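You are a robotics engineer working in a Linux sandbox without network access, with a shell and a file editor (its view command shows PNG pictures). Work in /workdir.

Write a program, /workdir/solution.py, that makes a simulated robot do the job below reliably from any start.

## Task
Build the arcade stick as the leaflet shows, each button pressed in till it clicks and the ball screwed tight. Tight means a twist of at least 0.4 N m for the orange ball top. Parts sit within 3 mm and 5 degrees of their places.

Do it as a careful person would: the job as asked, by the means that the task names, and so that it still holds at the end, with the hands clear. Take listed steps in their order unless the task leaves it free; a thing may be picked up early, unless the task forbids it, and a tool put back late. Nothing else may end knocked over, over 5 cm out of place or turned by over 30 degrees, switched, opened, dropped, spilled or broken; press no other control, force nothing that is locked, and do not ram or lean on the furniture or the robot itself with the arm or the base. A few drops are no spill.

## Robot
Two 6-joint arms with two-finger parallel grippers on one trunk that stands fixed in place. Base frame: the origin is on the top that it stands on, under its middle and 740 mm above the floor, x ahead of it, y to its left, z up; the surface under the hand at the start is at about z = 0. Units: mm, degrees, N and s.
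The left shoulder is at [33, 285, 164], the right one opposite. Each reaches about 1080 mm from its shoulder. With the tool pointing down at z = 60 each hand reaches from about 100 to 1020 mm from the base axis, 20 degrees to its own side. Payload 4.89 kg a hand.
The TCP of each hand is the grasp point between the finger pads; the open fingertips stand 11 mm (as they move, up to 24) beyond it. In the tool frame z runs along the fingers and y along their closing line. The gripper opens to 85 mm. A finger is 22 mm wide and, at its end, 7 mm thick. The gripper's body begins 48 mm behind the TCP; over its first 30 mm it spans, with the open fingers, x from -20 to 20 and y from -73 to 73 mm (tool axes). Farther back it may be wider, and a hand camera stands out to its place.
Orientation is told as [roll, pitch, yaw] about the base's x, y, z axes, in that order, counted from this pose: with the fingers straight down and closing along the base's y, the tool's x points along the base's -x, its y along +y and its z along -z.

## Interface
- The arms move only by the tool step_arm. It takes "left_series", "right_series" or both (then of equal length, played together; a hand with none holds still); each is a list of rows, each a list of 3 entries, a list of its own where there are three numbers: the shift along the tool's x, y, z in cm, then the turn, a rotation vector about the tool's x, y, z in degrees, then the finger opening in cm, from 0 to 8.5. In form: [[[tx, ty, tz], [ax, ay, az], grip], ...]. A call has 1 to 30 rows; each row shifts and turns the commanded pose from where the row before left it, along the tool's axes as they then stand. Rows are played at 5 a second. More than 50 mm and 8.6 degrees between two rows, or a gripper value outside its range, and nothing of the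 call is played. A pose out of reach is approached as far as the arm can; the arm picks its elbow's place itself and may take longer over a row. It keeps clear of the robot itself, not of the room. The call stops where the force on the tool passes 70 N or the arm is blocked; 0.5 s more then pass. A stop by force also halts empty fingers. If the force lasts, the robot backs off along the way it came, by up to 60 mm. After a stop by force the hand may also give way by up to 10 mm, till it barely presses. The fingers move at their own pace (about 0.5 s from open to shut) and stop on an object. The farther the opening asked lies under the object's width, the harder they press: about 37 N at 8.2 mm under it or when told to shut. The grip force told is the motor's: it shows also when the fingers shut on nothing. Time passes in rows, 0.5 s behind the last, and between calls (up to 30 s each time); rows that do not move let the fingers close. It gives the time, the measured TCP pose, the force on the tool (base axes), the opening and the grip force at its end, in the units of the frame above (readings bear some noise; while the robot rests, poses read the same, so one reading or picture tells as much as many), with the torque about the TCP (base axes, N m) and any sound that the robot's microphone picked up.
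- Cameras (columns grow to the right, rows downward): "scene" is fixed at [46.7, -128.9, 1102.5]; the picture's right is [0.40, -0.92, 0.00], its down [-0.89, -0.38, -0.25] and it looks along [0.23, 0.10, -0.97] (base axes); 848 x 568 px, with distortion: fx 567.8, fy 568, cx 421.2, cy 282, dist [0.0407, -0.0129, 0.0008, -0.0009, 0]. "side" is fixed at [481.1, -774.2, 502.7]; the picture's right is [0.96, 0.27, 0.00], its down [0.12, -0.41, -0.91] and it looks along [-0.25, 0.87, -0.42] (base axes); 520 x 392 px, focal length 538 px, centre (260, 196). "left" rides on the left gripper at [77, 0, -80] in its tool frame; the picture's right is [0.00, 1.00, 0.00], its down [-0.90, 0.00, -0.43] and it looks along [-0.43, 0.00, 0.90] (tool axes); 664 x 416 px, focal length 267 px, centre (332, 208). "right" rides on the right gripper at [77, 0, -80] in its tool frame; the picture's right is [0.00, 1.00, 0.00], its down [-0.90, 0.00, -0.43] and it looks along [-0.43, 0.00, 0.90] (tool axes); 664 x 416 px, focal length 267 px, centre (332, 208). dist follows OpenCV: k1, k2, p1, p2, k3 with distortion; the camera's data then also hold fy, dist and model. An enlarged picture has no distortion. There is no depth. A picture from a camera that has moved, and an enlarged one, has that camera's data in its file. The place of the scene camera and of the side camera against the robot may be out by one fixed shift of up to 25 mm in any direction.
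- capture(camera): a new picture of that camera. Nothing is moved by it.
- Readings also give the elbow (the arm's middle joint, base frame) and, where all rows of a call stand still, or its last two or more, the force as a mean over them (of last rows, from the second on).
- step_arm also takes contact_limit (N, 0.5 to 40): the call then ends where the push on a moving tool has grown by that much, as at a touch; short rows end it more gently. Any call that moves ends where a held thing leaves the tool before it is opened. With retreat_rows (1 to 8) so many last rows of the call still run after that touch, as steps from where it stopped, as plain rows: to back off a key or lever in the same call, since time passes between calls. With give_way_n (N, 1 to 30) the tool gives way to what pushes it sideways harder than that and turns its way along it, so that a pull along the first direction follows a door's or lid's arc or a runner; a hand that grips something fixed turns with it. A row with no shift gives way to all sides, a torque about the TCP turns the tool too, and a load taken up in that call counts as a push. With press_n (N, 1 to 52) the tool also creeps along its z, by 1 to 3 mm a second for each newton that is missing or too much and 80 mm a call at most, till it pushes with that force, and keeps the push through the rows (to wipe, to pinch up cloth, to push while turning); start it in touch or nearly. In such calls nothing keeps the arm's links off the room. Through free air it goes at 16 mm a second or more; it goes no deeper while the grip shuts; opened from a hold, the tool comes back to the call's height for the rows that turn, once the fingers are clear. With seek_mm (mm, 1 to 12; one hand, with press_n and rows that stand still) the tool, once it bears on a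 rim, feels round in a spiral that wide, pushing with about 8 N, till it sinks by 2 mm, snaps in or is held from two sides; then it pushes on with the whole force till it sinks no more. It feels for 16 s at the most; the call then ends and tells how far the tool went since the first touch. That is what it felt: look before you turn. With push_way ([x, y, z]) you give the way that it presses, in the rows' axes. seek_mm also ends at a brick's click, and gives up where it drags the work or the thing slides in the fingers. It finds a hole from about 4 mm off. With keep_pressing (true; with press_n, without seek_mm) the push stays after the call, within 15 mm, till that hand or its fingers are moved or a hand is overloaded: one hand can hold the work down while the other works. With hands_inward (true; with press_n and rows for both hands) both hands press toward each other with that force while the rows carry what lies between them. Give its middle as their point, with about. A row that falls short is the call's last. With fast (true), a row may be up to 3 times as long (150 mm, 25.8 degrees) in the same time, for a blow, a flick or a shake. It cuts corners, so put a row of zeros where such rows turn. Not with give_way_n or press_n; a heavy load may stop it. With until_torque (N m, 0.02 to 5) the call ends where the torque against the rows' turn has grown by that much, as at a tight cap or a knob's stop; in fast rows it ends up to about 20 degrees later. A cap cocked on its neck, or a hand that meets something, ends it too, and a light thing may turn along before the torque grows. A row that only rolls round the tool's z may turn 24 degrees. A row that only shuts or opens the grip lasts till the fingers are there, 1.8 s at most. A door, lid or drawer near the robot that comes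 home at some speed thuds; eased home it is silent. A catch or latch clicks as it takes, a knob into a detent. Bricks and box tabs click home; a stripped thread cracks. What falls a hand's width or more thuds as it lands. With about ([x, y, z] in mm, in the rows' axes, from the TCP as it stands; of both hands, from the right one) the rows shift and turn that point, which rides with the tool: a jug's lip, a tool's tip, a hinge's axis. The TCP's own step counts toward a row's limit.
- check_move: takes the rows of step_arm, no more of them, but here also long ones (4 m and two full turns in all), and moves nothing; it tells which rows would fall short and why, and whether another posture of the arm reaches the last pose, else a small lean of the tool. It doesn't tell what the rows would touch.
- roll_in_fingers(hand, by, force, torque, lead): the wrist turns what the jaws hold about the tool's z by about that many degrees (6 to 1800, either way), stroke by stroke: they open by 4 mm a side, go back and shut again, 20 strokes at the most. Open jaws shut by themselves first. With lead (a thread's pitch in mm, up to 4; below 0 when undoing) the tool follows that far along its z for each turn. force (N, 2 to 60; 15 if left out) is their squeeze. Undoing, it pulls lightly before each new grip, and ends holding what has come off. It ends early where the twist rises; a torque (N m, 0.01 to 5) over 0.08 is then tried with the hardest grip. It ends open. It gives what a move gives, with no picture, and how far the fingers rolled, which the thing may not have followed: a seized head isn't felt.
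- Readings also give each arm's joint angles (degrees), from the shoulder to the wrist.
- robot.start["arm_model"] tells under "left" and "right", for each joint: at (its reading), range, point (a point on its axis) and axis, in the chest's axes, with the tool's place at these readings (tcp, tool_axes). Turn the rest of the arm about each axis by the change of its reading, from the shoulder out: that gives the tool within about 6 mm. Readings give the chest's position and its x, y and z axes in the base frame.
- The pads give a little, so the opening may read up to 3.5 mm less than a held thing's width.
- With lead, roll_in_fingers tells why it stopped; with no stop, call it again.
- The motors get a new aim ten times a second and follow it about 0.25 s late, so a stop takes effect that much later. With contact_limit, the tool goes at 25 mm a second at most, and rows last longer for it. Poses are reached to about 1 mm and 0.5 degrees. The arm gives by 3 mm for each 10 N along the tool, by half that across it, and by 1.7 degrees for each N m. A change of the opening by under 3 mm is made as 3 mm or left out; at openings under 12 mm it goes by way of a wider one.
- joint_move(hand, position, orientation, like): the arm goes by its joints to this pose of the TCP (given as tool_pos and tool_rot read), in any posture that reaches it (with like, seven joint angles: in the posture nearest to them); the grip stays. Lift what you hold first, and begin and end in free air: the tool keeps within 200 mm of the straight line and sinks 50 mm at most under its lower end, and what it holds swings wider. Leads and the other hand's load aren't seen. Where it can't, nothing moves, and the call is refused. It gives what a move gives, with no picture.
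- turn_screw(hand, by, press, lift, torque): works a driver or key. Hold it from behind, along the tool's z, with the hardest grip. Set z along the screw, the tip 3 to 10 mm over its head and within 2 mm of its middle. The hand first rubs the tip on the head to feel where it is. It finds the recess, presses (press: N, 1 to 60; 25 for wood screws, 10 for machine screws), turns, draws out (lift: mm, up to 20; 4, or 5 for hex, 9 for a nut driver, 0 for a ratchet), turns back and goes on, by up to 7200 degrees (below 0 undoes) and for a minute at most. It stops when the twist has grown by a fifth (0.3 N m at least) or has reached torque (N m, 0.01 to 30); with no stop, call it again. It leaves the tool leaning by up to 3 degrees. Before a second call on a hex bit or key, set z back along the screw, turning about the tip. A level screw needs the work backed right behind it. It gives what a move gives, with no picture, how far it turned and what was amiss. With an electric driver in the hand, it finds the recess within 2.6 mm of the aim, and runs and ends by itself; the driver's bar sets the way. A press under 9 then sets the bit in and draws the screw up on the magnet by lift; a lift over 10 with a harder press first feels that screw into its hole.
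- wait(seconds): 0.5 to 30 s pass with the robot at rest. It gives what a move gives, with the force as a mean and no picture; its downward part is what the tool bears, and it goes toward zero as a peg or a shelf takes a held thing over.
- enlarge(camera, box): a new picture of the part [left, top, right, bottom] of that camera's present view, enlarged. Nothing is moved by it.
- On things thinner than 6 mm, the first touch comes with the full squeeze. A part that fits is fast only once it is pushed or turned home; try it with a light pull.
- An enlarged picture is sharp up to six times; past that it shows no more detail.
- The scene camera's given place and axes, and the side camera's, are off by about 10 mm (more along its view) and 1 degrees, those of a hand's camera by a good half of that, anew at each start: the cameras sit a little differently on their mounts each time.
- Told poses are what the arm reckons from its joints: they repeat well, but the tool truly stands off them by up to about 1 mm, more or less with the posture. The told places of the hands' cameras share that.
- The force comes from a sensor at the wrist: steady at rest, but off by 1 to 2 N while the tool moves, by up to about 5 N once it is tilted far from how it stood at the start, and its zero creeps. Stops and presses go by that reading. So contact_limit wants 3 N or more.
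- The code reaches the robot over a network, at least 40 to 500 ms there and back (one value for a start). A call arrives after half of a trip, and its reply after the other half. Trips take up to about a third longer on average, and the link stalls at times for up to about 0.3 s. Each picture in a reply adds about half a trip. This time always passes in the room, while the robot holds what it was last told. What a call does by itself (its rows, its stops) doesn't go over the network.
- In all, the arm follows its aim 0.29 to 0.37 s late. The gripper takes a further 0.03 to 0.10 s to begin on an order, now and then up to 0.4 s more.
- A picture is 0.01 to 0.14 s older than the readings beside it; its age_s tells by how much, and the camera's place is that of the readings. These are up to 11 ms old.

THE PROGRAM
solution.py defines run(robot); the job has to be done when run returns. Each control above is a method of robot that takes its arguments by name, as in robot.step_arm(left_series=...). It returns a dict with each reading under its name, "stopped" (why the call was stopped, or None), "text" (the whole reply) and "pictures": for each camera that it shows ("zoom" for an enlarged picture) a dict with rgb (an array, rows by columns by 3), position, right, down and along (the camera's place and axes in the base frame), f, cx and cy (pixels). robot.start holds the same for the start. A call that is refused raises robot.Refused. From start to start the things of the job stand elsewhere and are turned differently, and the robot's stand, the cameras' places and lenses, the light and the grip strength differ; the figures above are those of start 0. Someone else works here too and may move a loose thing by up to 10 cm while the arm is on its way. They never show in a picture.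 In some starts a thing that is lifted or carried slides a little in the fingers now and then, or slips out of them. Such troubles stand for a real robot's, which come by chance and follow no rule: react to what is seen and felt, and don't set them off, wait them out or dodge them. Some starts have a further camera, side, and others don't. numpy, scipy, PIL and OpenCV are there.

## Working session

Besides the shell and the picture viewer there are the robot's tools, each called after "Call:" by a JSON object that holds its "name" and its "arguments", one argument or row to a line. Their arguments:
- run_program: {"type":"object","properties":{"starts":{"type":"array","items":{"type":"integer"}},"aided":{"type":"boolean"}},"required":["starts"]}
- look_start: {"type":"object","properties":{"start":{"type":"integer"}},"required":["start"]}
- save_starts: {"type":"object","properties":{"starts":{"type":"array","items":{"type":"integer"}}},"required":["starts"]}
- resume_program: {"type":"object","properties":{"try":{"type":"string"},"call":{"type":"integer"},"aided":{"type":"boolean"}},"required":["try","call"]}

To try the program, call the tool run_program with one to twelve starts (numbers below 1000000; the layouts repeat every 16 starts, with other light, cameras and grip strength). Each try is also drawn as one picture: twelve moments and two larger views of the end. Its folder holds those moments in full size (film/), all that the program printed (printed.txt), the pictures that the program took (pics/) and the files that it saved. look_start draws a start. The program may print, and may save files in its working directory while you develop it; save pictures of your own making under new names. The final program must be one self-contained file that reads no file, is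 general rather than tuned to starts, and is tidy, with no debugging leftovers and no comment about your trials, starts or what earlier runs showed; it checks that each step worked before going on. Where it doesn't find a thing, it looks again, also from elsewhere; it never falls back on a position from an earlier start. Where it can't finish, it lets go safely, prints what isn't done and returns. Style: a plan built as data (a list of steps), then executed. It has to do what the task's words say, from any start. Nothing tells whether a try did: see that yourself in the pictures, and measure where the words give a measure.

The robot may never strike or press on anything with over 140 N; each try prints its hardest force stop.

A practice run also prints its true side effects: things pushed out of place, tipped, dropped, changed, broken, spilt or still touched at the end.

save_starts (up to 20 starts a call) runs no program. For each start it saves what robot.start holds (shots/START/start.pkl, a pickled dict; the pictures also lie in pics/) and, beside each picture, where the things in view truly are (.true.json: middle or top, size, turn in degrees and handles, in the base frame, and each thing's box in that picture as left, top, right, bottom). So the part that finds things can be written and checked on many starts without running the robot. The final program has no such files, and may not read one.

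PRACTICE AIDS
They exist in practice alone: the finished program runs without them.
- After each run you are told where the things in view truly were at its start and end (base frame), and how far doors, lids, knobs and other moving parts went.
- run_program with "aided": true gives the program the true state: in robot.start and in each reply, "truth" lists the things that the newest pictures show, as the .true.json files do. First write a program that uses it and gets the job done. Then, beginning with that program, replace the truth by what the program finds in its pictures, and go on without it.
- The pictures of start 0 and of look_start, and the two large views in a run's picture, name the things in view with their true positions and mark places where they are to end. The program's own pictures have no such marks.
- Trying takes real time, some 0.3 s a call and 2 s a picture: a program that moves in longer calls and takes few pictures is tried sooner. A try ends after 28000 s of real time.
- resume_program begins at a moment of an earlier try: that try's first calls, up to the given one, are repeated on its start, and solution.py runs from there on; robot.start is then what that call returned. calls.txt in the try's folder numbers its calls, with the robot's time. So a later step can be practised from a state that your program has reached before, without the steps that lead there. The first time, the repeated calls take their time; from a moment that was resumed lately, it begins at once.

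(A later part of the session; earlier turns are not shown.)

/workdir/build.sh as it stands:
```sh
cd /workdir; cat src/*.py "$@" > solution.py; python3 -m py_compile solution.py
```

```bash
cd /workdir && cat src/50_mover.py src/60_scout.py
```

```text
class Mover:
    """Picks poses and routes that keep both arms clear of the room and of each other."""

    MARGIN = 14.0

    def __init__(self, robot):
        self.arms = [Arm(robot, "right"), Arm(robot, "left")]
        self.active = self.arms[0]
        self.room = Room(self.arms)

    def other(self, arm):
        return self.arms[1 - self.arms.index(arm)]

    def gaps(self, arm, poses, opening=None, parked=True):
        """The room to spare in each pose; with parked, once the other arm is out of the way."""
        hand, wrists, forearm, trunk, in_reach = arm.shape(np.atleast_2d(poses), opening or arm.opening, arm.held)
        moving = np.concatenate([hand, wrists, forearm, trunk[:, 7:]], axis=1)
        centres, radii = moving[..., :3], moving[..., 3]
        centres = centres + 16 * UP * (radii[..., None] < 20)  # fingers are meant to come close to what lies below
        other = self.other(arm)
        fixed = other.shape((other.park if parked else other.pose)[None], other.opening)
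        gaps = [(np.minimum(self.room.distance(centres), centres[..., 2]) - radii).min(axis=1),
                ball_gap(moving, np.concatenate(fixed[:4], axis=1)),
                ball_gap(hand, forearm), ball_gap(np.concatenate([hand, wrists[:, :1]], axis=1), trunk)]
        return np.where(in_reach, np.min(gaps, axis=0), -1000.0)

    def routes(self, arm, goal):
        start = arm.pose
        low = max(start[2], goal[2], CRUISE + 20 * bool(arm.held))
        for z in [low] + [z for z in (170, 220, 330, 420) if z > low]:
            if z < 450:
                yield [at_height(start, z), at_height(goal, z), goal]
        first, last = (at_height(pose, max(pose[2], 160)) for pose in (start, goal))
        yield [first, last, goal]
        hubs = [np.array([x, y, z, (start[3] + goal[3]) / 2, 0, 0]) for x in (250, 350, 450, 550)
                for y in range(-300, 301, 100) for z in (170, 340, 480, 620)]
        for hub in sorted(hubs, key=lambda h: np.linalg.norm(h - first) + np.linalg.norm(h - last)):
            yield [first, hub, last, goal]

    def route(self, arm, goal, then=()):
        """A clear way to the goal, from where the arm can also reach the further poses; or None."""
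        here, there = self.gaps(arm, [arm.pose, goal], parked=False)
        if there < -8:
            return None
        for margin in (self.MARGIN, 3.0):
            need = max(min(margin, here - 1, there - 1), -15)
            clear = list(islice((route for route in self.routes(arm, goal) if self.gaps(
                arm, along([arm.pose, *route], 15, 6), parked=False).min() >= need), 4))
            if clear:
                return next((route for route in clear if arm.can_reach([*route, *then])), None)
        return None

    def take_turn(self, arm):
        """Park the other arm, so that this one has the table to itself."""
        other = self.other(arm)
        if np.linalg.norm(other.pose[:3] - other.park[:3]) > 20 and not self.try_go(other, other.park):
            raise Trouble(f"the {other.hand} arm has no clear way")
        self.active = arm

    def try_go(self, arm, goal, then=()):
        """Go there if there is a clear way."""
        route = self.route(arm, goal, then)
        if route and arm.move(*route)["stopped"]:
            raise Trouble(f"the {arm.hand} arm was stopped on its way")
        return route is not None

    def rise(self, arm, z=CRUISE):
        if arm.pose[2] < z - 2:
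            arm.move(at_height(arm.pose, z))


# ---------------------------------------------------------------- looking

# Rounds over the table: which arm (0 is the right one), and its camera's x, y, z, yaw and pitch at each stop.
SURVEYS = (
    (0, ((260, -340, 410, 90, 15), (260, -130, 410, 90, 15), (260, 80, 410, 90, 15), (260, 250, 410, 90, 0))),
    (0, ((230, 250, 380, 0, 10), (230, 50, 380, 0, 10), (230, -150, 380, 0, 10), (380, -330, 440, -90, 10))),
    (1, ((260, 340, 410, -90, 15), (260, 130, 410, -90, 15), (260, -80, 410, -90, 15), (260, -250, 410, -90, 0))),
)
CASE_REACHES = (16, 12, 8, 4, 2, 1.2, 1.2)


class Scout:
    """Finds and measures things with the hands' cameras."""

    def __init__(self, mover):
        self.mover, self.room = mover, mover.room
        self.rounds = cycle(SURVEYS)
        self.overview, self.recent = [], deque(maxlen=4)
        self.stale, self.lead, self.spent = False, None, []

    def survey(self):
        """Look over the table anew, each time from other places."""
        index, stops = next(self.rounds)
        arm = self.mover.arms[index]
        self.use(arm)
        arm.grip(WIDE_OPEN)
        poses = [arm.unwound(pose_with(stop[:3], arm.camera.place, *stop[3:])) for stop in stops]
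        self.overview = [arm.look() for pose in poses if self.mover.try_go(arm, pose)]
        self.recent.clear()
        self.stale = False

    def learn_room(self):
        """Find the case, the walls and the leaflets: roughly at first, then with the camera calibrated."""
        views = []
        for _ in 2 * SURVEYS:
            self.survey()
            views += self.overview
            case = spot_case(views)
            if case:
                self.room.furnish(case, views)
                if self.calibrate(self.mover.active):
                    self.room.furnish(self.room.case, views)
                    self.overview = views
                    return
                self.room.furnish(None, views)
        raise Trouble("the case was not found")

    def circle_case(self, arm, heights):
        """Views of the case with the hand turned three ways over its middle, at each height."""
        case, views = self.room.case, []
        yaws = sorted(arm.side * np.array([-100, -20, 60]), key=lambda yaw: abs(yaw - arm.pose[3]))
        yaws = sorted(yaws, reverse=yaws[0] > np.mean(yaws))
        for z in heights:
            views += [arm.look() for yaw in yaws if self.mover.try_go(arm, np.array([case.x, case.y, z, yaw, 0, 0]))]
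            yaws.reverse()
        return views

    def calibrate(self, arm):
        """Learn from the case's outline how the camera sits on its mount."""
        views = self.circle_case(arm, (260, 145))
        if len(views) >= 3:
            case, _ = fit_case(views, self.room.case, CASE_REACHES, arm.camera)
            if arm.camera.calibrated:
                self.room.case = case
        return arm.camera.calibrated

    def use(self, arm):
        """Give this arm the table, with its camera ready."""
        self.mover.take_turn(arm)
        if self.room.case and not arm.camera.calibrated and not self.calibrate(arm):
            self.refind_case(arm)
            raise Trouble(f"the {arm.hand} camera could not be set by the case")

    def refind_case(self, arm):
        views = self.circle_case(arm, (300,))
        case = spot_case(views)
        if case is None:
            raise Trouble("the case was lost from sight")
        self.room.case = fit_case(views, case, CASE_REACHES)[0]

    def measure_case(self, arm, views=None):
        """Take the case's place anew, from these views or from where the hand is."""
        case, fit = fit_case(views or [arm.look()], self.room.case, (6, 3, 1.5, 1.2))
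        if fit < 0.55:
            self.refind_case(arm)
            raise Trouble("the case was not where it had been")
        self.room.case = case

    def measure_hole(self, arm, seat, radius):
        """Set the case's place finely by the hole under the hand."""
        case = self.room.case
        middle = case.to_room([*seat[:2], PLATE])
        off, fit = fit_hole(arm.look(middle, 22), middle, radius)
        if fit > 0.75 and np.hypot(*off) < 2.5:
            self.room.case = replace(case, x=case.x + off[0], y=case.y + off[1])

    def outlooks(self, point, slant=28.0, distance=225.0, apart=70.0):
        """Bring a camera to one side of the point after another, and yield its arm at each."""
        yaws = []
        for arm in (self.mover.active, self.mover.other(self.mover.active)):
            stops = []
            for further, yaw in product((1.0, 1.3, 1.7), range(-180, 180, 15)):
                way = np.cos(np.radians(slant)) * UP - np.sin(np.radians(slant)) * heading(yaw)
                eye = point + further * distance * way
                pose = arm.unwound(pose_with(eye, arm.camera.place, yaw, 28 - slant))
                if self.mover.gaps(arm, pose, WIDE_OPEN)[0] > Mover.MARGIN and self.room.in_sight(eye, point):
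                    stops.append((further, pose))
            if not stops or not yaws and arm is self.mover.active and np.ptp([pose[3] for _, pose in stops]) < apart:
                continue
            self.use(arm)
            while stops:
                stops.sort(key=lambda stop: 400 * stop[0] + abs(stop[1][3] - arm.pose[3]))
                pose = stops.pop(0)[1]
                if all(abs(wrap(pose[3] - yaw)) >= apart for yaw in yaws) and self.mover.try_go(arm, pose):
                    yaws.append(pose[3])
                    if arm.opening < WIDE_OPEN - 5:
                        arm.grip(WIDE_OPEN)
                    yield arm

    def inspect(self, kind, place):
        """The loose part of this kind at about that place, seen from two sides; or None."""
        rays, views = [], []
        for arm in islice(self.outlooks(place), 2):
            wide = arm.look()
            self.recent.append(wide)
            seen = sorted((wide.onto(pixel, place[2]) for pixel, _, _ in blobs(wide, kind)),
                          key=lambda point: np.linalg.norm(point - place))
            if seen and np.linalg.norm(seen[0] - place) < 35:
                place = seen[0]
                rays.append((wide.stance()[0], place))
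            views.append(arm.look(place))
        if not rays or len(views) < 2:
            return None
        part = recognise(kind, crossing(rays) if len(rays) == 2 else place, views)
        if part.fit < 0.65 or not part.has_colour(views) or self.room.is_fitted(kind, part.middle):
            return None
        return self.find_flat(part, views) if kind is BALL else part

    def find_flat(self, ball, views):
        """The ball with its axis, which only its flat side and the bore in it give away."""
        for slant, count in ((8, 1), (55, 4)):
            views = views + [arm.look(ball.middle, 28) for arm in
                             islice(self.outlooks(ball.middle, slant, distance=190, apart=75), count)]
        ball = ball.fitted(views, (1.5, 1))
        return orient_ball(ball, views, self.room.ground(ball.middle)).fitted(views, (1.5, 1))

    def find(self, kind):
        """A loose part of this kind: first where it was last put, then wherever one seems to be."""
        for turn in range(12):
            if self.stale or turn % 3 == 0 and turn:
                self.survey()
            places = [(doubt + 0.6 * sum(other is kind and np.hypot(*(point - spent)[:2]) < 25
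                                         for other, spent in self.spent), point)
                      for doubt, point in self.room.sightings(kind, [*self.overview, *self.recent])]
            if self.lead is not None:
                places, self.lead = [(0, self.lead)], None
            if not places:
                self.stale = True
                continue
            place = min(places, key=lambda item: item[0])[1]
            part = self.inspect(kind, place)
            if part:
                return part
            self.spent.append((kind, place))
        raise Trouble(f"no {kind.name} was found")

    def at_seat(self, step):
        """The step's part as it sits in or over its seat, in the case's frame; or None."""
        kind, seat = step.kind.head, self.room.case.to_room(step.seat)
        wides, views = [], []
        for arm in islice(self.outlooks(seat), 2):
            wides.append(arm.look())
            views.append(arm.look(seat + 8 * UP))
        self.recent.extend(wides)
        self.measure_case(self.mover.active, wides)
        case = self.room.case
        part = best_of(Part(kind, case.to_room(step.seat) + rise * UP).fitted(views, (4, 2, 1, 1), lean=step.lean)
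                       for rise in np.arange(0, step.guided - step.seat[2] + 6, 5))
        own = replace(part, middle=case.to_own(part.middle))
        there = part.fit > 0.55 and part.has_colour(views) and np.hypot(*(own.middle - step.seat)[:2]) < 4
        return own if there else None
```

```bash
cd /workdir && cat src/70_builder.py src/80_plan.py
```

```text
# ---------------------------------------------------------------- handling

PITCHES = range(-40, 66, 5)
UPRIGHT = 8.0


@dataclass
class Grasp:
    """A way to take a part: the pose, and by how much the hand must pitch afterwards to stand it upright."""
    arm: Arm
    yaw: float
    pitch: float
    turn: float

    def pose(self, part, ground):
        """The pose at which to shut the fingers, and whether they have to go right down to the ground."""
        kind = part.kind
        pose = pose_with(part.middle + kind.hold * part.axis, (0, 0, tip_reach(kind.width) - kind.depth),
                         self.yaw, self.pitch)
        short = ground + 1.5 - tip_height(pose, kind.width)
        return self.arm.unwound(raised(pose, max(short, 0))), short > 0 and part.middle[2] - ground < 10

    def is_like(self, other):
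        return self.arm is other.arm and abs(wrap(self.yaw - other.yaw)) < 20 and abs(self.pitch - other.pitch) < 12


def clutter(balls, part, views, ground):
    """The share of these balls (x, y, z, radius) that every view shows against something else than the ground."""
    points = np.vstack([balls[:, :3] + (balls[:, 3:] + 3) * heading(yaw) for yaw in range(0, 360, 60)])
    free = np.zeros(len(points), bool)
    for view in views:
        bare = view.mask("plate" if ground else "wood") | part.shadow(view)
        free |= view.sample(bare, view.project(points)) > 0.5
    return 1 - free.mean()


class Handler:
    """Takes parts up, keeps an eye on them in the fingers, and puts them down."""

    def __init__(self, mover, scout):
        self.mover, self.scout, self.room = mover, scout, mover.room
        self.failed = []

    def grasps(self, part):
        """The ways to take a part, the best first."""
        kind, tilt, ground = part.kind, part.tilt, self.room.ground(part.middle)
        if tilt < UPRIGHT:
            tilt, ways = 0.0, [(yaw, pitch, 0.0) for yaw in range(-180, 180, 15) for pitch in (0, 15, 30, 45, -20)]
        else:
            toward = np.degrees(np.arctan2(part.axis[1], part.axis[0]))
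            sides = [(toward, -tilt), (toward + 180, tilt)]
            if tilt > 160:
                sides = [(yaw, turn) for yaw in range(-180, 180, 30) for turn in (-180, 180)]
            ways = [(yaw, pitch, turn) for yaw, turn in sides for pitch in PITCHES]
            ways += [(yaw, pitch, 0.0) for yaw in range(-180, 180, 15) for pitch in (0, 30)]
        ranked = []
        for arm, way in product(self.mover.arms, ways):
            grasp = Grasp(arm, *way)
            grasp.turn = np.clip(grasp.turn, PITCHES[0] - grasp.pitch, PITCHES[-1] - grasp.pitch)
            pose, _ = grasp.pose(part, ground)
            start = backed(pose, 35)
            gap = self.mover.gaps(arm, [pose, start, raised(start, 40), raised(pose, 40),
                                        at_height(pose, CRUISE + 20)], kind.width + 14).min()
            if gap > -6:
                fingers = arm.shape(pose[None], kind.width + 14)[0][0, :12]
                askew = abs(grasp.pitch + grasp.turn)
                ranked.append((3 * min(gap, 8) + 0.3 * min(gap, 25) + 6 * (arm is self.mover.active) - 3 * arm.side
                               - (tilt - abs(grasp.turn)) - 0.3 * abs(grasp.pitch) - abs(wrap(grasp.yaw)) / 60
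                               - 25 * (askew > kind.askew) - 0.6 * min(askew, kind.askew)
                               - 40 * clutter(fingers, part, list(self.scout.recent)[-2:], ground)
                               - 8 * sum(np.linalg.norm(pose - other) < 30 for other in self.failed), grasp))
        return [grasp for _, grasp in sorted(ranked, key=lambda item: -item[0])]

    def approach(self, part):
        """Bring a hand just short of the part, and give the grasp that it is set for."""
        barred = []
        for grasp in self.grasps(part):
            if len(barred) > 24 or any(grasp.is_like(other) for other in barred):
                continue
            arm = grasp.arm
            self.scout.use(arm)
            pose, _ = grasp.pose(part, self.room.ground(part.middle))
            start = backed(pose, 35)
            if abs(arm.asked_opening - part.kind.width - 14) > 1:
                arm.grip(part.kind.width + 14)
            if self.mover.try_go(arm, at_height(start, max(start[2], CRUISE)), then=[start, pose]):
                self.failed.append(pose)
                if arm.move(start, contact_limit=8)["stopped"]:
                    raise Trouble(f"something stands over the {part.kind.name}")
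                return grasp
            barred.append(grasp)
        self.scout.spent.append((part.kind, part.middle))
        raise Trouble(f"the {part.kind.name} is out of reach")

    def pick(self, part):
        """Take the part and lift it; gives the grasp."""
        kind, ground = part.kind, self.room.ground(part.middle)
        grasp = self.approach(part)
        arm = grasp.arm
        shape = kind.head if ground and part.bottom < ground - 5 else kind
        seen = replace(part, kind=shape).fitted([arm.look(part.middle)], (5, 3, 1.5, 1), shift=(6, 6, 0.01))
        if seen.fit < 0.55:
            raise Trouble(f"the {kind.name} is no longer where it was")
        part = replace(seen, kind=kind)
        pose, low = grasp.pose(part, ground)
        arm.move(backed(pose, 25))
        touched = arm.move(raised(pose, -5 * low), mm=8, contact_limit=5)["stopped"]
        if touched and np.linalg.norm(arm.pose[:3] - pose[:3]) > 7:
            raise Trouble(f"the fingers met something beside the {kind.name}")
        if touched:
            arm.move(raised(arm.pose, tip_reach(kind.width) - tip_reach(arm.opening) + 0.3))
        arm.grip(kind.width - kind.squeeze)
        if kind.uneven and part.tilt < UPRIGHT and not ground:
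            self.settle(grasp, part)
        held = part.to_tool(arm.pose)
        held.middle[1] = 0
        if not arm.squeezes or ground and arm.move(raised(arm.pose, 12), mm=4, contact_limit=4)["stopped"]:
            arm.grip(kind.width + 14)
            raise Trouble(f"the {kind.name} did not come with the fingers")
        arm.held = held
        self.failed.pop()
        self.scout.spent.append((kind, part.middle))
        self.mover.rise(arm, CRUISE + 20)
        return grasp

    def settle(self, grasp, part):
        """Grip anew further round the part until the pads span its full width; off that, it may twist out of them."""
        arm, kind = grasp.arm, part.kind

        def further(turn):
            return replace(grasp, yaw=grasp.yaw + turn).pose(part, 0.0)[0]

        way = max((1, -1), key=lambda sign: self.mover.gaps(arm, [further(20 * sign), further(40 * sign)]).min())
        for slack in np.arange(0.25, 0.6, 0.05):
            width = arm.opening + PAD_GIVE
            pose = further(way * np.degrees(np.arccos(np.clip(width / kind.width, 0.92, 1))))
            if width > kind.width - slack or not arm.squeezes or self.mover.gaps(arm, pose)[0] < -6:
                return
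            arm.grip(kind.width + 6)
            arm.move(pose, contact_limit=5)
            grasp.yaw = pose[3]
            arm.grip(kind.width - kind.squeeze)

    def check_hold(self, arm):
        """Measure anew how the part sits in the fingers: it may have slid along them, or swung between them."""
        kind, tool = arm.held.kind, axes_of(arm.pose)
        if not arm.squeezes:
            arm.held, self.scout.stale = None, True
            raise Trouble(f"the {kind.name} slipped out of the fingers")
        views = [arm.look(arm.held.to_room(arm.pose).middle, 34)]
        part = arm.held.to_room(arm.pose)
        floor = self.room.ground(part.middle) + 1
        seen = best_of(replace(part, middle=part.middle + slide * tool[:, 2]).fitted(
            views, (3, 1.5, 1), shift=(0.05, 1.5, 4), frame=tool, floor=floor) for slide in (0, 5, 10, -5))
        swings = (0,) if seen.fit > 0.8 or kind is BALL else (0, -15, 15, -30, 30)
        free = best_of(replace(seen, axis=turned(swing * tool[:, 1]) @ seen.axis).fitted(
            views, (4, 2, 1, 1), shift=(2, 2, 4), lean=0.01 if kind is BALL else 6, frame=tool, floor=floor)
            for swing in swings)
        seen = free if free.fit > max(seen.fit + 0.15, 0.85) else seen
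        if seen.fit > 0.5:
            arm.held = seen.to_tool(arm.pose)

    def put_down(self, arm, pitch):
        """Set the part on a bare place, with the hand at this pitch."""
        kind, scout, taken = arm.held.kind, self.scout, []
        for spot in self.room.free_spots([*scout.overview, *scout.recent], arm.pose[:3])[:200]:
            if any(np.linalg.norm(spot - other) < 40 for other in taken):
                continue
            for yaw in sorted(range(-180, 180, 30), key=lambda yaw: abs(wrap(yaw - arm.pose[3]))):
                pose = arm.unwound(pose_with(spot, arm.held.middle, yaw, pitch))
                pose = raised(pose, -min(arm.held.to_room(pose).bottom, tip_height(pose, kind.width)))
                above = at_height(pose, CRUISE + 20)
                if (self.mover.gaps(arm, [raised(pose, 12), backed(pose, 35), above], kind.width + 14).min() > 12
                        and self.mover.try_go(arm, above, then=[pose])):
                    self.check_hold(arm)
                    if arm.move(raised(pose, 15), mm=10, contact_limit=5)["stopped"]:
                        self.mover.rise(arm, CRUISE + 20)
                        taken.append(spot)
                        break
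                    arm.move(raised(pose, -8), mm=5, contact_limit=3)
                    scout.lead = arm.held.to_room(arm.pose).middle
                    self.let_go(arm, kind.width + 14)
                    arm.move(backed(arm.pose, 35), mm=15)
                    self.mover.rise(arm)
                    return
        raise Trouble(f"there is no bare place for the {kind.name}")

    @staticmethod
    def let_go(arm, opening):
        arm.grip(opening)
        arm.held = None

    def fetch(self, kind):
        """Get a part of this kind into a hand, upright along the fingers; gives that arm."""
        for _ in range(6):
            grasp = self.pick(self.scout.find(kind))
            if grasp.arm.held.tilt > 180 - kind.askew - 1:
                return grasp.arm
            self.put_down(grasp.arm, grasp.pitch + grasp.turn)
        raise Trouble(f"the {kind.name} could not be stood upright")


# ---------------------------------------------------------------- building

@dataclass(frozen=True)
class Step:
    """One part to build in. Heights are those of its middle.

    It meets its hole or the shaft at mouth, cannot go astray below guided, and ends at seat (in the case's frame).
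    hole is the radius of the plate's hole there, as long as that can be seen. At narrows the way gets tight for a
    part that can't bear a push.
    """
    kind: Kind
    seat: tuple
    mouth: float
    guided: float
    hole: float = 0.0
    narrows: float = 0.0
    fastening: str = ""
    lean: float = 0.01

    def is_home(self, part, proud=2.0):
        return (part is not None and np.linalg.norm(part.middle - self.seat) < 2.4 and part.tilt < 5
                and part.middle[2] < self.seat[2] + proud)


class Builder:
    """Carries out the steps of the plan."""

    ATTEMPTS = 8
    TIGHT, NIP = 0.55, 0.7  # N m: what must be felt, and what is added if the fingers can hold it

    def __init__(self, robot):
        self.robot = robot
        self.mover = Mover(robot)
        self.room = self.mover.room
        self.scout = Scout(self.mover)
        self.handler = Handler(self.mover, self.scout)

    def prepare(self):
        for arm in self.mover.arms:
            self.mover.rise(arm, LEAFLET_HEIGHT + 67)
        self.scout.learn_room()

    def hover(self, arm, seat, in_tool, z):
        """Bring a point of the tool over the seat, fingers down; gives the hand's yaw."""
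        case = self.room.case
        poses = [at_height(arm.unwound(pose_with(case.to_room(seat), in_tool, case.yaw + turn)), z)
                 for turn in sorted(range(-180, 180, 30), key=abs)]
        for pose in poses:
            low = at_height(pose, seat[2] + 30)
            if self.mover.gaps(arm, pose)[0] > Mover.MARGIN and self.mover.try_go(arm, pose, then=[low]):
                return pose[3]
        raise Trouble("the hand cannot get over the case")

    def insert(self, arm, step):
        """Set the held part into its hole or over the shaft."""
        kind = step.kind

        def over_seat(z, level=True):
            point = self.room.case.to_room([*step.seat[:2], z])
            pitch = np.clip(arm.held.upright_pitch, -30, 45) if level else 0.0
            return arm.unwound(pose_with(point, arm.held.middle, yaw, pitch))

        def is_in():
            middle = self.room.case.to_own(arm.held.to_room(arm.pose).middle)
            return step.seat[2] - 2 < middle[2] < step.guided and np.hypot(*(middle - step.seat)[:2]) < 4.5

        yaw = self.hover(arm, step.seat, arm.held.middle, CRUISE + 20)
        self.handler.check_hold(arm)
        self.scout.measure_case(arm)
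        for _ in range(2):
            arm.move(over_seat(step.mouth + 12, level=False))
            self.handler.check_hold(arm)
            if arm.held.tilt < 180 - kind.askew - 3:
                break
            self.scout.measure_case(arm)
            if step.hole:
                self.scout.measure_hole(arm, step.seat, step.hole)
            arm.move(over_seat(step.mouth + 10), over_seat(step.mouth + 3))
            if step.narrows:
                arm.move(over_seat(step.narrows + 3), mm=5, contact_limit=4)
                arm.move(*circling(over_seat(step.narrows + 2.5), depth=5.5), contact_limit=12)
            end = over_seat(step.seat[2] + 1)
            end = raised(end, max(PLATE + 4 - tip_height(end, kind.width), 0))
            caught = arm.move(end, mm=5, contact_limit=4)["stopped"] and arm.pose[2] > end[2] + 2
            if caught and not step.narrows and not (kind is BALL and is_in()):
                arm.hold_still(3, press_n=5, seek_mm=2.5)
                if kind is BALL:
                    self.handler.check_hold(arm)
                elif is_in() and arm.pose[2] > end[2] + 2:
                    arm.move(at_height(arm.pose, end[2]), mm=5, contact_limit=4)
            if is_in():
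                return
            self.mover.rise(arm, over_seat(step.mouth + 12)[2])
        self.mover.rise(arm, CRUISE + 20)
        if kind is not WASHER:  # lying flat, it could not be taken up again
            self.handler.put_down(arm, np.clip(arm.held.upright_pitch, PITCHES[0], PITCHES[-1]))
        raise Trouble(f"the {kind.name} did not go in")

    def press(self, arm, step, _):
        """Push the button home with the shut fingers; tells whether it clicked."""
        seat = self.room.case.to_room(step.seat)
        home = seat[2] + step.kind.extent(UP, UP) + tip_reach(0)
        if np.hypot(*(arm.pose[:2] - seat[:2])) > 8:
            self.hover(arm, step.seat, np.zeros(3), CRUISE)
        above = np.array([*seat[:2], home + 20, arm.pose[3], 0, 0])
        arm.move(at_height(arm.pose, above[2]), above)
        arm.grip(0)
        for force in (20, 32):
            text = arm.move(at_height(above, home - 0.45 * force), mm=5, contact_limit=force)["text"]
            text += arm.move(above)["text"]
            if "snap" in text or "click" in text:
                return True
        return False

    def screw(self, arm, step, seen):
        """Screw the ball down; tells whether it came tight."""
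        if seen:
            arm.grip(step.kind.width + 14)
            yaw = self.hover(arm, step.seat, np.zeros(3), CRUISE + 30)
            ball = self.room.case.to_room([*step.seat[:2], seen.middle[2]])
            pose = arm.unwound(pose_with(ball, (0, 0, tip_reach(step.kind.width) - step.kind.depth), yaw))
            if arm.move(pose, mm=8, contact_limit=5)["stopped"]:
                raise Trouble("the fingers did not get round the ball")
        arm.held = None
        stop = next(filter(None, (arm.roll(1080, self.TIGHT) for _ in range(4))), "")
        if "rose to the torque" not in stop:
            return False
        for _ in range(2):
            arm.roll(30, self.NIP)
        return True

    def attempt(self, step, again):
        """One go at a step. A part that an earlier go has left in its seat is only made fast."""
        arm = self.mover.active
        seen = self.scout.at_seat(step) if again and not arm.held else None
        if not (seen and step.fastening or step.is_home(seen)):
            arm, seen = arm if arm.held else self.handler.fetch(step.kind), None
            self.insert(arm, step)
            if step.fastening != "screw":
                self.handler.let_go(arm, step.kind.width + 7)
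        arm = self.mover.active
        fast = getattr(self, step.fastening)(arm, step, seen) if step.fastening else True
        self.mover.rise(arm, CRUISE + 30)
        if not step.is_home(self.scout.at_seat(step), 2.0 if fast else 0.7):
            raise Trouble(f"the {step.kind.name} is not home")
        if not fast and step.fastening == "screw":
            raise Trouble("the ball is not tight")

    def build(self, step):
        """Do one step, trying again as long as that may help."""
        for attempt in range(self.ATTEMPTS):
            try:
                self.attempt(step, attempt > 0)
            except (Trouble, self.robot.Refused) as trouble:
                print(f"{step.kind.name}: {trouble}")
                self.mover.rise(self.mover.active, CRUISE + 20)
            else:
                self.room.fitted.append((step.kind, step.seat))
                return
        raise Trouble(f"gave up on the {step.kind.name}")

    def withdraw(self):
        """Let go of whatever is held, and lift the hands clear."""
        arm = self.mover.active
        if arm.held:
            try:
                self.handler.put_down(arm, 0)
            except (Trouble, self.robot.Refused):
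                arm.move(at_height(arm.pose, 20), mm=10, contact_limit=3)
                self.handler.let_go(arm, WIDE_OPEN)
        self.mover.rise(arm, 250)


# ---------------------------------------------------------------- the plan

def button_step(kind, hole):
    return Step(kind, (*hole, 45.0), mouth=67.0, guided=63.0, hole=HOLES[hole], fastening="press")


PLAN = [
    *(button_step(kind, hole) for kind, hole in zip((RED, RED, YELLOW, YELLOW, BLUE, BLUE, WHITE), HOLES)),
    Step(SLEEVE, (*LEVER, 67.0), mouth=106.0, guided=88.0, hole=LEVER_HOLE),
    Step(WASHER, (*LEVER, 53.0), mouth=92.0, guided=86.0, hole=LEVER_HOLE, narrows=83.0, lean=3.0),
    Step(BALL, (*LEVER, 97.0), mouth=106.5, guided=103.5, fastening="screw"),
]


def run(robot):
    builder, to_do = Builder(robot), list(PLAN)
    try:
        builder.prepare()
        while to_do:
            builder.build(to_do[0])
            to_do.pop(0)
    except (Trouble, robot.Refused) as trouble:
        print(f"Stopped: {trouble}. Not done: {', '.join(step.kind.name for step in to_do)}.")
    else:
        print("The arcade stick is built.")
    builder.withdraw()
```

```bash
cd /workdir && ls runs | tail -12 && cat dev/exp_carry.py && cat dev/spy.py && cat lg.sh sum.sh st.sh && cat runs/033_start29/printed.txt | head -40
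```

```text
031_start16
031_start29
031_start3
031_start30
032_start16
032_start29
032_start3
032_start30
033_start16
033_start29
033_start3
033_start30

def _run(robot):
    b=Builder(robot); b.prepare(); m=b.mover; CUR[0]='washer'; rng=np.random.default_rng(1)
    part=b.scout.find(WASHER); g=b.handler.approach(part); arm=g.arm; out=[]; y0=g.yaw
    for k in range(30):
        g.yaw=y0+rng.uniform(-20,20); pose,_=g.pose(part,0)
        arm.move(pose,mm=10); arm.grip(38-WASHER.squeeze); o0=arm.opening; n=robot.n
        b.handler.settle(g,part); pose=arm.pose.copy(); out.append('%.1f>%d>%.1f'%(o0,(robot.n-n)//3,arm.opening))
        if not arm.squeezes:
            out.append('CLOSE'); arm.grip(52); continue
        arm.held=part.to_tool(arm.pose); z0=arm.held.middle.copy(); pose=g.pose(part,0)[0]
        up=at_height(pose,155); far=up+[-60,-60,0,25,0,0]
        r=arm.move(up); r=r if r['stopped'] else arm.move(far,up)
        if r['stopped'] or not arm.squeezes: out.append('LOST at %d z%.0f'%(k,arm.pose[2])); break
        b.handler.check_hold(arm); d=arm.held.middle-z0
        if np.linalg.norm(d)>1.9 or arm.held.tilt<176: out.append('#%d %s t%.0f'%(k,d,arm.held.tilt))
        p=arm.unwound(pose_with(part.middle+0.7*UP,arm.held.middle,g.yaw))
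        r=arm.move(raised(p,8)); r=arm.move(p,mm=4,contact_limit=4); arm.grip(52); arm.held=None
        if r['stopped']: out.append('stopped')
    print(k,*out); m.rise(arm)


# ======================= dev harness
import builtins, json, pickle, time, traceback, functools
np.set_printoptions(precision=1,suppress=True,linewidth=200)
def log(*a):
    with open('log.txt','a') as f: builtins.print(*a,file=f)
def print(*a): log('SAY',*a); builtins.print(*a)
STACK=[]
class Spy:
    def __init__(s,r):
        s.r=r; s.start=r.start; s.Refused=r.Refused; s.n=0; s.last=dict(r.start); s.seen=r.start.get('truth')
    def __getattr__(s,name):
        def f(**kw):
            r=getattr(s.r,name)(**kw); s.n+=1
            if r.get('truth'): s.seen=r['truth']
            h='left' if ('left_series' in kw or kw.get('hand')=='left' or kw.get('camera')=='left') else 'right'
            if r.get('time_s') is not None:
                s.last=r
                extra=[l[:300] for l in r['text'].split('\n') if not l.startswith(('left_','right_','chest','time_s','head','left joints','right joints'))]
                extra=['LIMIT' if 'changed by as much' in l else l for l in extra]
                ser=kw.get(h+'_series')
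                log(' ',s.n,h[0],name[:4],len(ser) if ser else '',*[f'{k}={v}' for k,v in kw.items() if 'series' not in k and k!='hand'],'t',r['time_s'],r[h+'_tool_pos'],r[h+'_tool_rot'],'F',r[h+'_wrist_force'],'Tz',r[h+'_wrist_torque'][2],'op',r[h+'_opening'],r[h+'_finger_force'],*extra)
            elif name=='check_move' and 'fall short' in r['text']: log(' ',s.n,r['text'][:260])
            elif r.get('pictures'):
                P=dict(list(r['pictures'].values())[0]); P['rgb']=cv2.imencode('.png',P['rgb'])[1]; tag=(STACK[-1] if STACK else '')+('Z' if name=='enlarge' else 'W')+' '+CUR[0]
                cam=[a.camera for a in B[0].mover.arms if a.hand==h][0]
                pickle.dump(dict(P=P,tag=tag,hand=h,kw=kw,truth=r.get('truth'),pos=s.last[h+'_tool_pos'],rot=s.last[h+'_tool_rot'],opening=s.last[h+'_opening'],cam=dict(vars(cam))),open(f'p{s.n:04d}.pkl','wb'))
                log(' ',s.n,'pic',h[0],tag)
            return r
        return f
CUR=['']; B=[None]
def show(x):
    if isinstance(x,Part): return f'<{x.kind.name} {x.middle} ax{np.round(x.axis*100).astype(int)} fit{x.fit:.2f}>'
    if isinstance(x,Kind): return x.name
    if isinstance(x,Step): return f'{x.kind.name}{x.seat}'
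    if isinstance(x,Arm): return x.hand
    if isinstance(x,Grasp): return f'<{x.arm.hand} yaw{x.yaw:.0f} p{x.pitch} turn{x.turn:.0f}>'
    if isinstance(x,Placed): return f'<{x.x:.1f} {x.y:.1f} {x.yaw:.2f}>'
    if isinstance(x,float): return f'{x:.2f}'
    if isinstance(x,(list,tuple)): return ' '.join(show(y) for y in x if not isinstance(y,(View,Camera)))
    return str(x)
def traced(f,name,method,extra=None):
    def g(*a,**k):
        if method: STACK.append(name)
        if name=='build': CUR[0]=a[1].kind.name; log('STEP',show(a[1]))
        try: r=f(*a,**k)
        finally:
            if method: STACK.pop()
        log('#',name,show(a[1:]) if method else '','->',show(r),show(extra(*a)) if extra else ''); return r
    return g
for c,ns in ((Scout,'survey learn_room calibrate refind_case measure_case measure_hole inspect find_flat at_seat'),(Handler,'approach pick check_hold put_down'),(Builder,'build insert press screw')):
    for n in ns.split():
        ex={'check_hold':lambda s,a:a.held,'pick':lambda s,p:s.mover.active.held,'calibrate':lambda s,a:a.camera.mount,'learn_room':lambda s:[s.room.leaflets,s.room.far_wall,s.room.left_wall]}.get(n)
        setattr(c,n,traced(getattr(c,n),n,True,ex))
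fit_hole=traced(fit_hole,"fit_hole",False); fit_case=traced(fit_case,'fit_case',False); recognise=traced(recognise,'recognise',False)
_init=Builder.__init__
def _i(s,r): B[0]=s; _init(s,r)
Builder.__init__=_i
_run=run
def run(robot):
    try: _run(Spy(robot))
    except Exception: log(traceback.format_exc()); builtins.print('EXC')
# lg.sh RUN [grep-pattern] : traced results only
grep -E "${2:-^(#|SAY|STEP|Trace|  File|[A-Za-z]*Error)}" /workdir/runs/$1/log.txt | grep -vE "fit_case|measure_case|recognise" | sed -E 's/^# ([a-z_]+) .*-> (None )?/\1 /' | cut -c1-${3:-150}
# short summary of traced runs
for d in /workdir/runs/$1*; do echo "== $(basename $d) snaps $(grep -c snap $d/log.txt) seeks $(grep -c seek_mm $d/log.txt) calls $(grep '^  ' $d/log.txt | tail -1 | awk '{print $1}')"; grep -E "^(SAY|Trace|[A-Za-z]*Error)" $d/log.txt | cut -c1-170; done
# st.sh RUN STEPNAME [n] : compact call log of one step
awk -v s="STEP $2" 'index($0,"STEP")==1{f=(index($0,s)==1)} f' /workdir/runs/$1/log.txt | grep -vE " pic |fit_case|measure_case|recognise" | grep -E "${4:-^#|SAY|contact|seek|press_n|roll|heard}" | sed -E 's/^# ([a-z_]+) .*-> (None )?/\1 /; s/ t [0-9.]+//; s/ Tz [-0-9.]+//; s/the (right|left) tool went since the first touch/went/; s/stopped in row . \((right|left) hand\)//; s/; the commanded.*//; s/contact_limit/cl/; s/, /,/g' | cut -c1-190 | head -${3:-40}
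11 37.3>1>37.6 37.3>3>37.6 34.6>1>37.6 34.6>1>37.6 37.3>1>37.6 35.3>1>37.6 stopped 37.6>0>37.6 34.6>1>37.6 #7 [-0.  -0.3 -2.7] t180 37.3>1>37.6 37.6>0>37.6 36.3>1>37.6 34.6>1>37.6 LOST at 11 z156
```

```bash
cd /workdir && tail -32 runs/033_start29/log.txt | cut -c1-260; grep -h "LOST" runs/029*/printed.txt runs/031*/printed.txt runs/032*/printed.txt | cut -c1-60; ls runs/033_start29 | grep -v pkl
```

```text
  147 r step 4 t 179.7 [247.4, 250.8, 41.2] [0.0, 0.2, -20.8] F [-0.2, -0.7, 0.8] Tz 0.0 op 36.3 19.0
  148 r step 2 contact_limit=4 t 180.8 [247.3, 250.5, 34.2] [0.0, 0.2, -20.8] F [-0.3, -0.3, 0.4] Tz 0.0 op 36.3 18.9
  149 r step 1 t 181.9 [247.3, 250.5, 34.2] [0.0, 0.2, -20.8] F [-0.2, -0.3, 0.6] Tz 0.01 op 52.5 0.1
  150 r step 4 t 183.4 [248.7, 250.5, 34.9] [0.3, -0.3, -49.2] F [0.4, 0.0, 0.6] Tz 0.0 op 52.5 0.0
  151 r step 1 t 184.7 [248.7, 250.5, 34.8] [0.3, -0.3, -49.2] F [0.6, 0.6, 1.0] Tz 0.01 op 37.6 17.4
  152 r step 4 t 186.2 [249.2, 250.3, 154.7] [-0.3, 0.0, -48.8] F [0.0, 0.2, -0.1] Tz -0.02 op 37.6 17.1
  153 r step 8 t 188.4 [248.7, 250.3, 154.5] [0.1, 0.0, -48.7] F [0.1, -0.4, 0.2] Tz 0.0 op 37.6 17.7
  154 pic r check_holdZ washer
# check_hold right -> None <washer [ 0.  -0.1 11.9] ax[  -1    1 -100] fit1.00>
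  155 r step 4 t 190.1 [248.0, 249.9, 43.1] [-0.1, 0.2, -49.0] F [0.0, 0.1, 0.0] Tz 0.0 op 37.6 17.6
  156 r step 2 contact_limit=4 t 191.2 [248.7, 250.3, 35.7] [-0.1, 0.2, -49.0] F [-0.4, -0.7, 0.0] Tz 0.02 op 37.6 16.8
  157 r step 1 t 192.3 [248.6, 250.3, 35.7] [-0.1, 0.2, -49.0] F [-0.5, -0.6, 0.6] Tz 0.01 op 51.5 0.0
  158 r step 4 t 193.8 [248.6, 250.2, 34.6] [0.1, -0.3, -19.8] F [0.1, -0.5, 0.0] Tz -0.01 op 51.5 0.1
  159 r step 1 t 194.8 [248.6, 250.2, 34.8] [0.1, -0.3, -19.8] F [0.2, -0.6, 0.9] Tz -0.01 op 36.3 19.7
  160 r step 1 t 195.9 [248.6, 250.2, 34.7] [0.1, -0.3, -19.8] F [0.0, -0.2, 0.5] Tz 0.0 op 44.9 0.0
  161 r step 2 contact_limit=5 t 197.0 [247.5, 250.0, 34.6] [-0.1, 0.0, -4.6] F [1.1, -0.1, 0.4] Tz -0.01 op 44.9 0.0
  162 r step 1 t 198.1 [247.4, 250.0, 34.7] [-0.1, 0.0, -4.6] F [0.9, -0.2, 0.5] Tz -0.01 op 37.6 19.7
  163 r step 4 t 199.6 [248.1, 250.0, 154.7] [0.1, -0.1, -5.1] F [0.5, -1.1, 0.3] Tz -0.04 op 37.6 20.3
  164 r step 8 t 201.9 [249.4, 250.2, 155.2] [0.0, 0.4, -4.8] F [0.0, 0.2, 0.5] Tz 0.0 op 37.6 19.9
  165 pic r check_holdZ washer
# check_hold right -> None <washer [-1.  -0.2 11.6] ax[   0    0 -100] fit0.98>
  166 r step 4 t 203.5 [247.7, 250.1, 42.7] [-0.2, -0.3, -4.8] F [-0.3, -0.4, 0.5] Tz 0.01 op 37.6 19.9
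  167 r step 2 contact_limit=4 t 204.6 [247.4, 250.3, 35.6] [0.2, -0.1, -4.8] F [0.1, -0.5, 0.3] Tz -0.01 op 37.6 20.1
  168 r step 1 t 205.7 [247.4, 250.3, 35.5] [0.2, -0.1, -4.8] F [0.2, -0.4, 0.6] Tz 0.01 op 51.5 0.1
  169 r step 3 t 207.1 [248.6, 250.3, 34.7] [-0.1, 0.2, -28.5] F [0.7, -0.2, 0.7] Tz 0.0 op 51.5 0.0
  170 r step 1 t 208.4 [248.5, 250.4, 34.6] [-0.1, 0.3, -28.6] F [0.9, -0.5, 1.0] Tz 0.0 op 34.6 18.8
  171 r step 1 t 209.5 [248.5, 250.4, 34.6] [-0.1, 0.3, -28.6] F [0.6, -0.4, 0.7] Tz 0.01 op 43.9 0.0
  172 r step 3 contact_limit=5 t 210.8 [248.5, 250.4, 35.0] [0.1, -0.1, -51.2] F [-0.1, -1.0, 0.2] Tz 0.0 op 43.9 0.0
  173 r step 1 t 211.8 [248.6, 250.4, 35.1] [0.1, -0.1, -51.2] F [0.2, -1.4, 2.8] Tz 0.01 op 37.6 19.9
  174 r step 4 t 213.3 [248.2, 249.8, 154.8] [0.1, -0.1, -51.2] F [0.1, -0.9, -0.1] Tz -0.02 op 37.6 20.1
  175 r step 8 t 214.8 [191.7, 194.5, 155.6] [-0.1, -0.1, -28.0] F [0.1, -0.1, -0.1] Tz -0.01 op 30.7 0.0 heard: thud stopped in row 5 (right hand): the held thing left the tool; the commanded pose is now the measured one
SAY 11 37.3>1>37.6 37.3>3>37.6 34.6>1>37.6 34.6>1>37.6 37.3>1>37.6 35.3>1>37.6 stopped 37.6>0>37.6 34.6>1>37.6 #7 [-0.  -0.3 -2.7] t180 37.3>1>37.6 37.6>0>37.6 36.3>1>37.6 34.6>1>37.6 LOST at 11 z156
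0 ['11/4 LOST at 0 z155']
16 ['14/9 #7 [0.  0.8 1.4] t180', '14/4 #13 [ 0.   0.4 12.5]
20 ['11/4 close', '14/4 close', '14/9 #19 [-0.  -0.5 -2.9] t
5 ['14/9 #3 [-1.  -0.2 -0.6] t176', '11/4 close', '14/4 LOST
27 36.4>3>35.4 37.7>1>35.4 #1 [-0.  -1.2 -2.1] t180 36.7>1>3
calls.txt
film
film.png
log.txt
pics
printed.txt
solution.py
```

```bash
cd /workdir && df -h . | tail -1 && du -sh runs && ./build.sh dev/spy.py && awk 'length>120{print FILENAME": "FNR}' src/*.py; python3 -m pyflakes solution.py 2>&1 | head; nproc
```

```text
/dev/vda        252G  7.3G   74G   9% /
5.7G	runs
python3.13: No module named pyflakes
2
```

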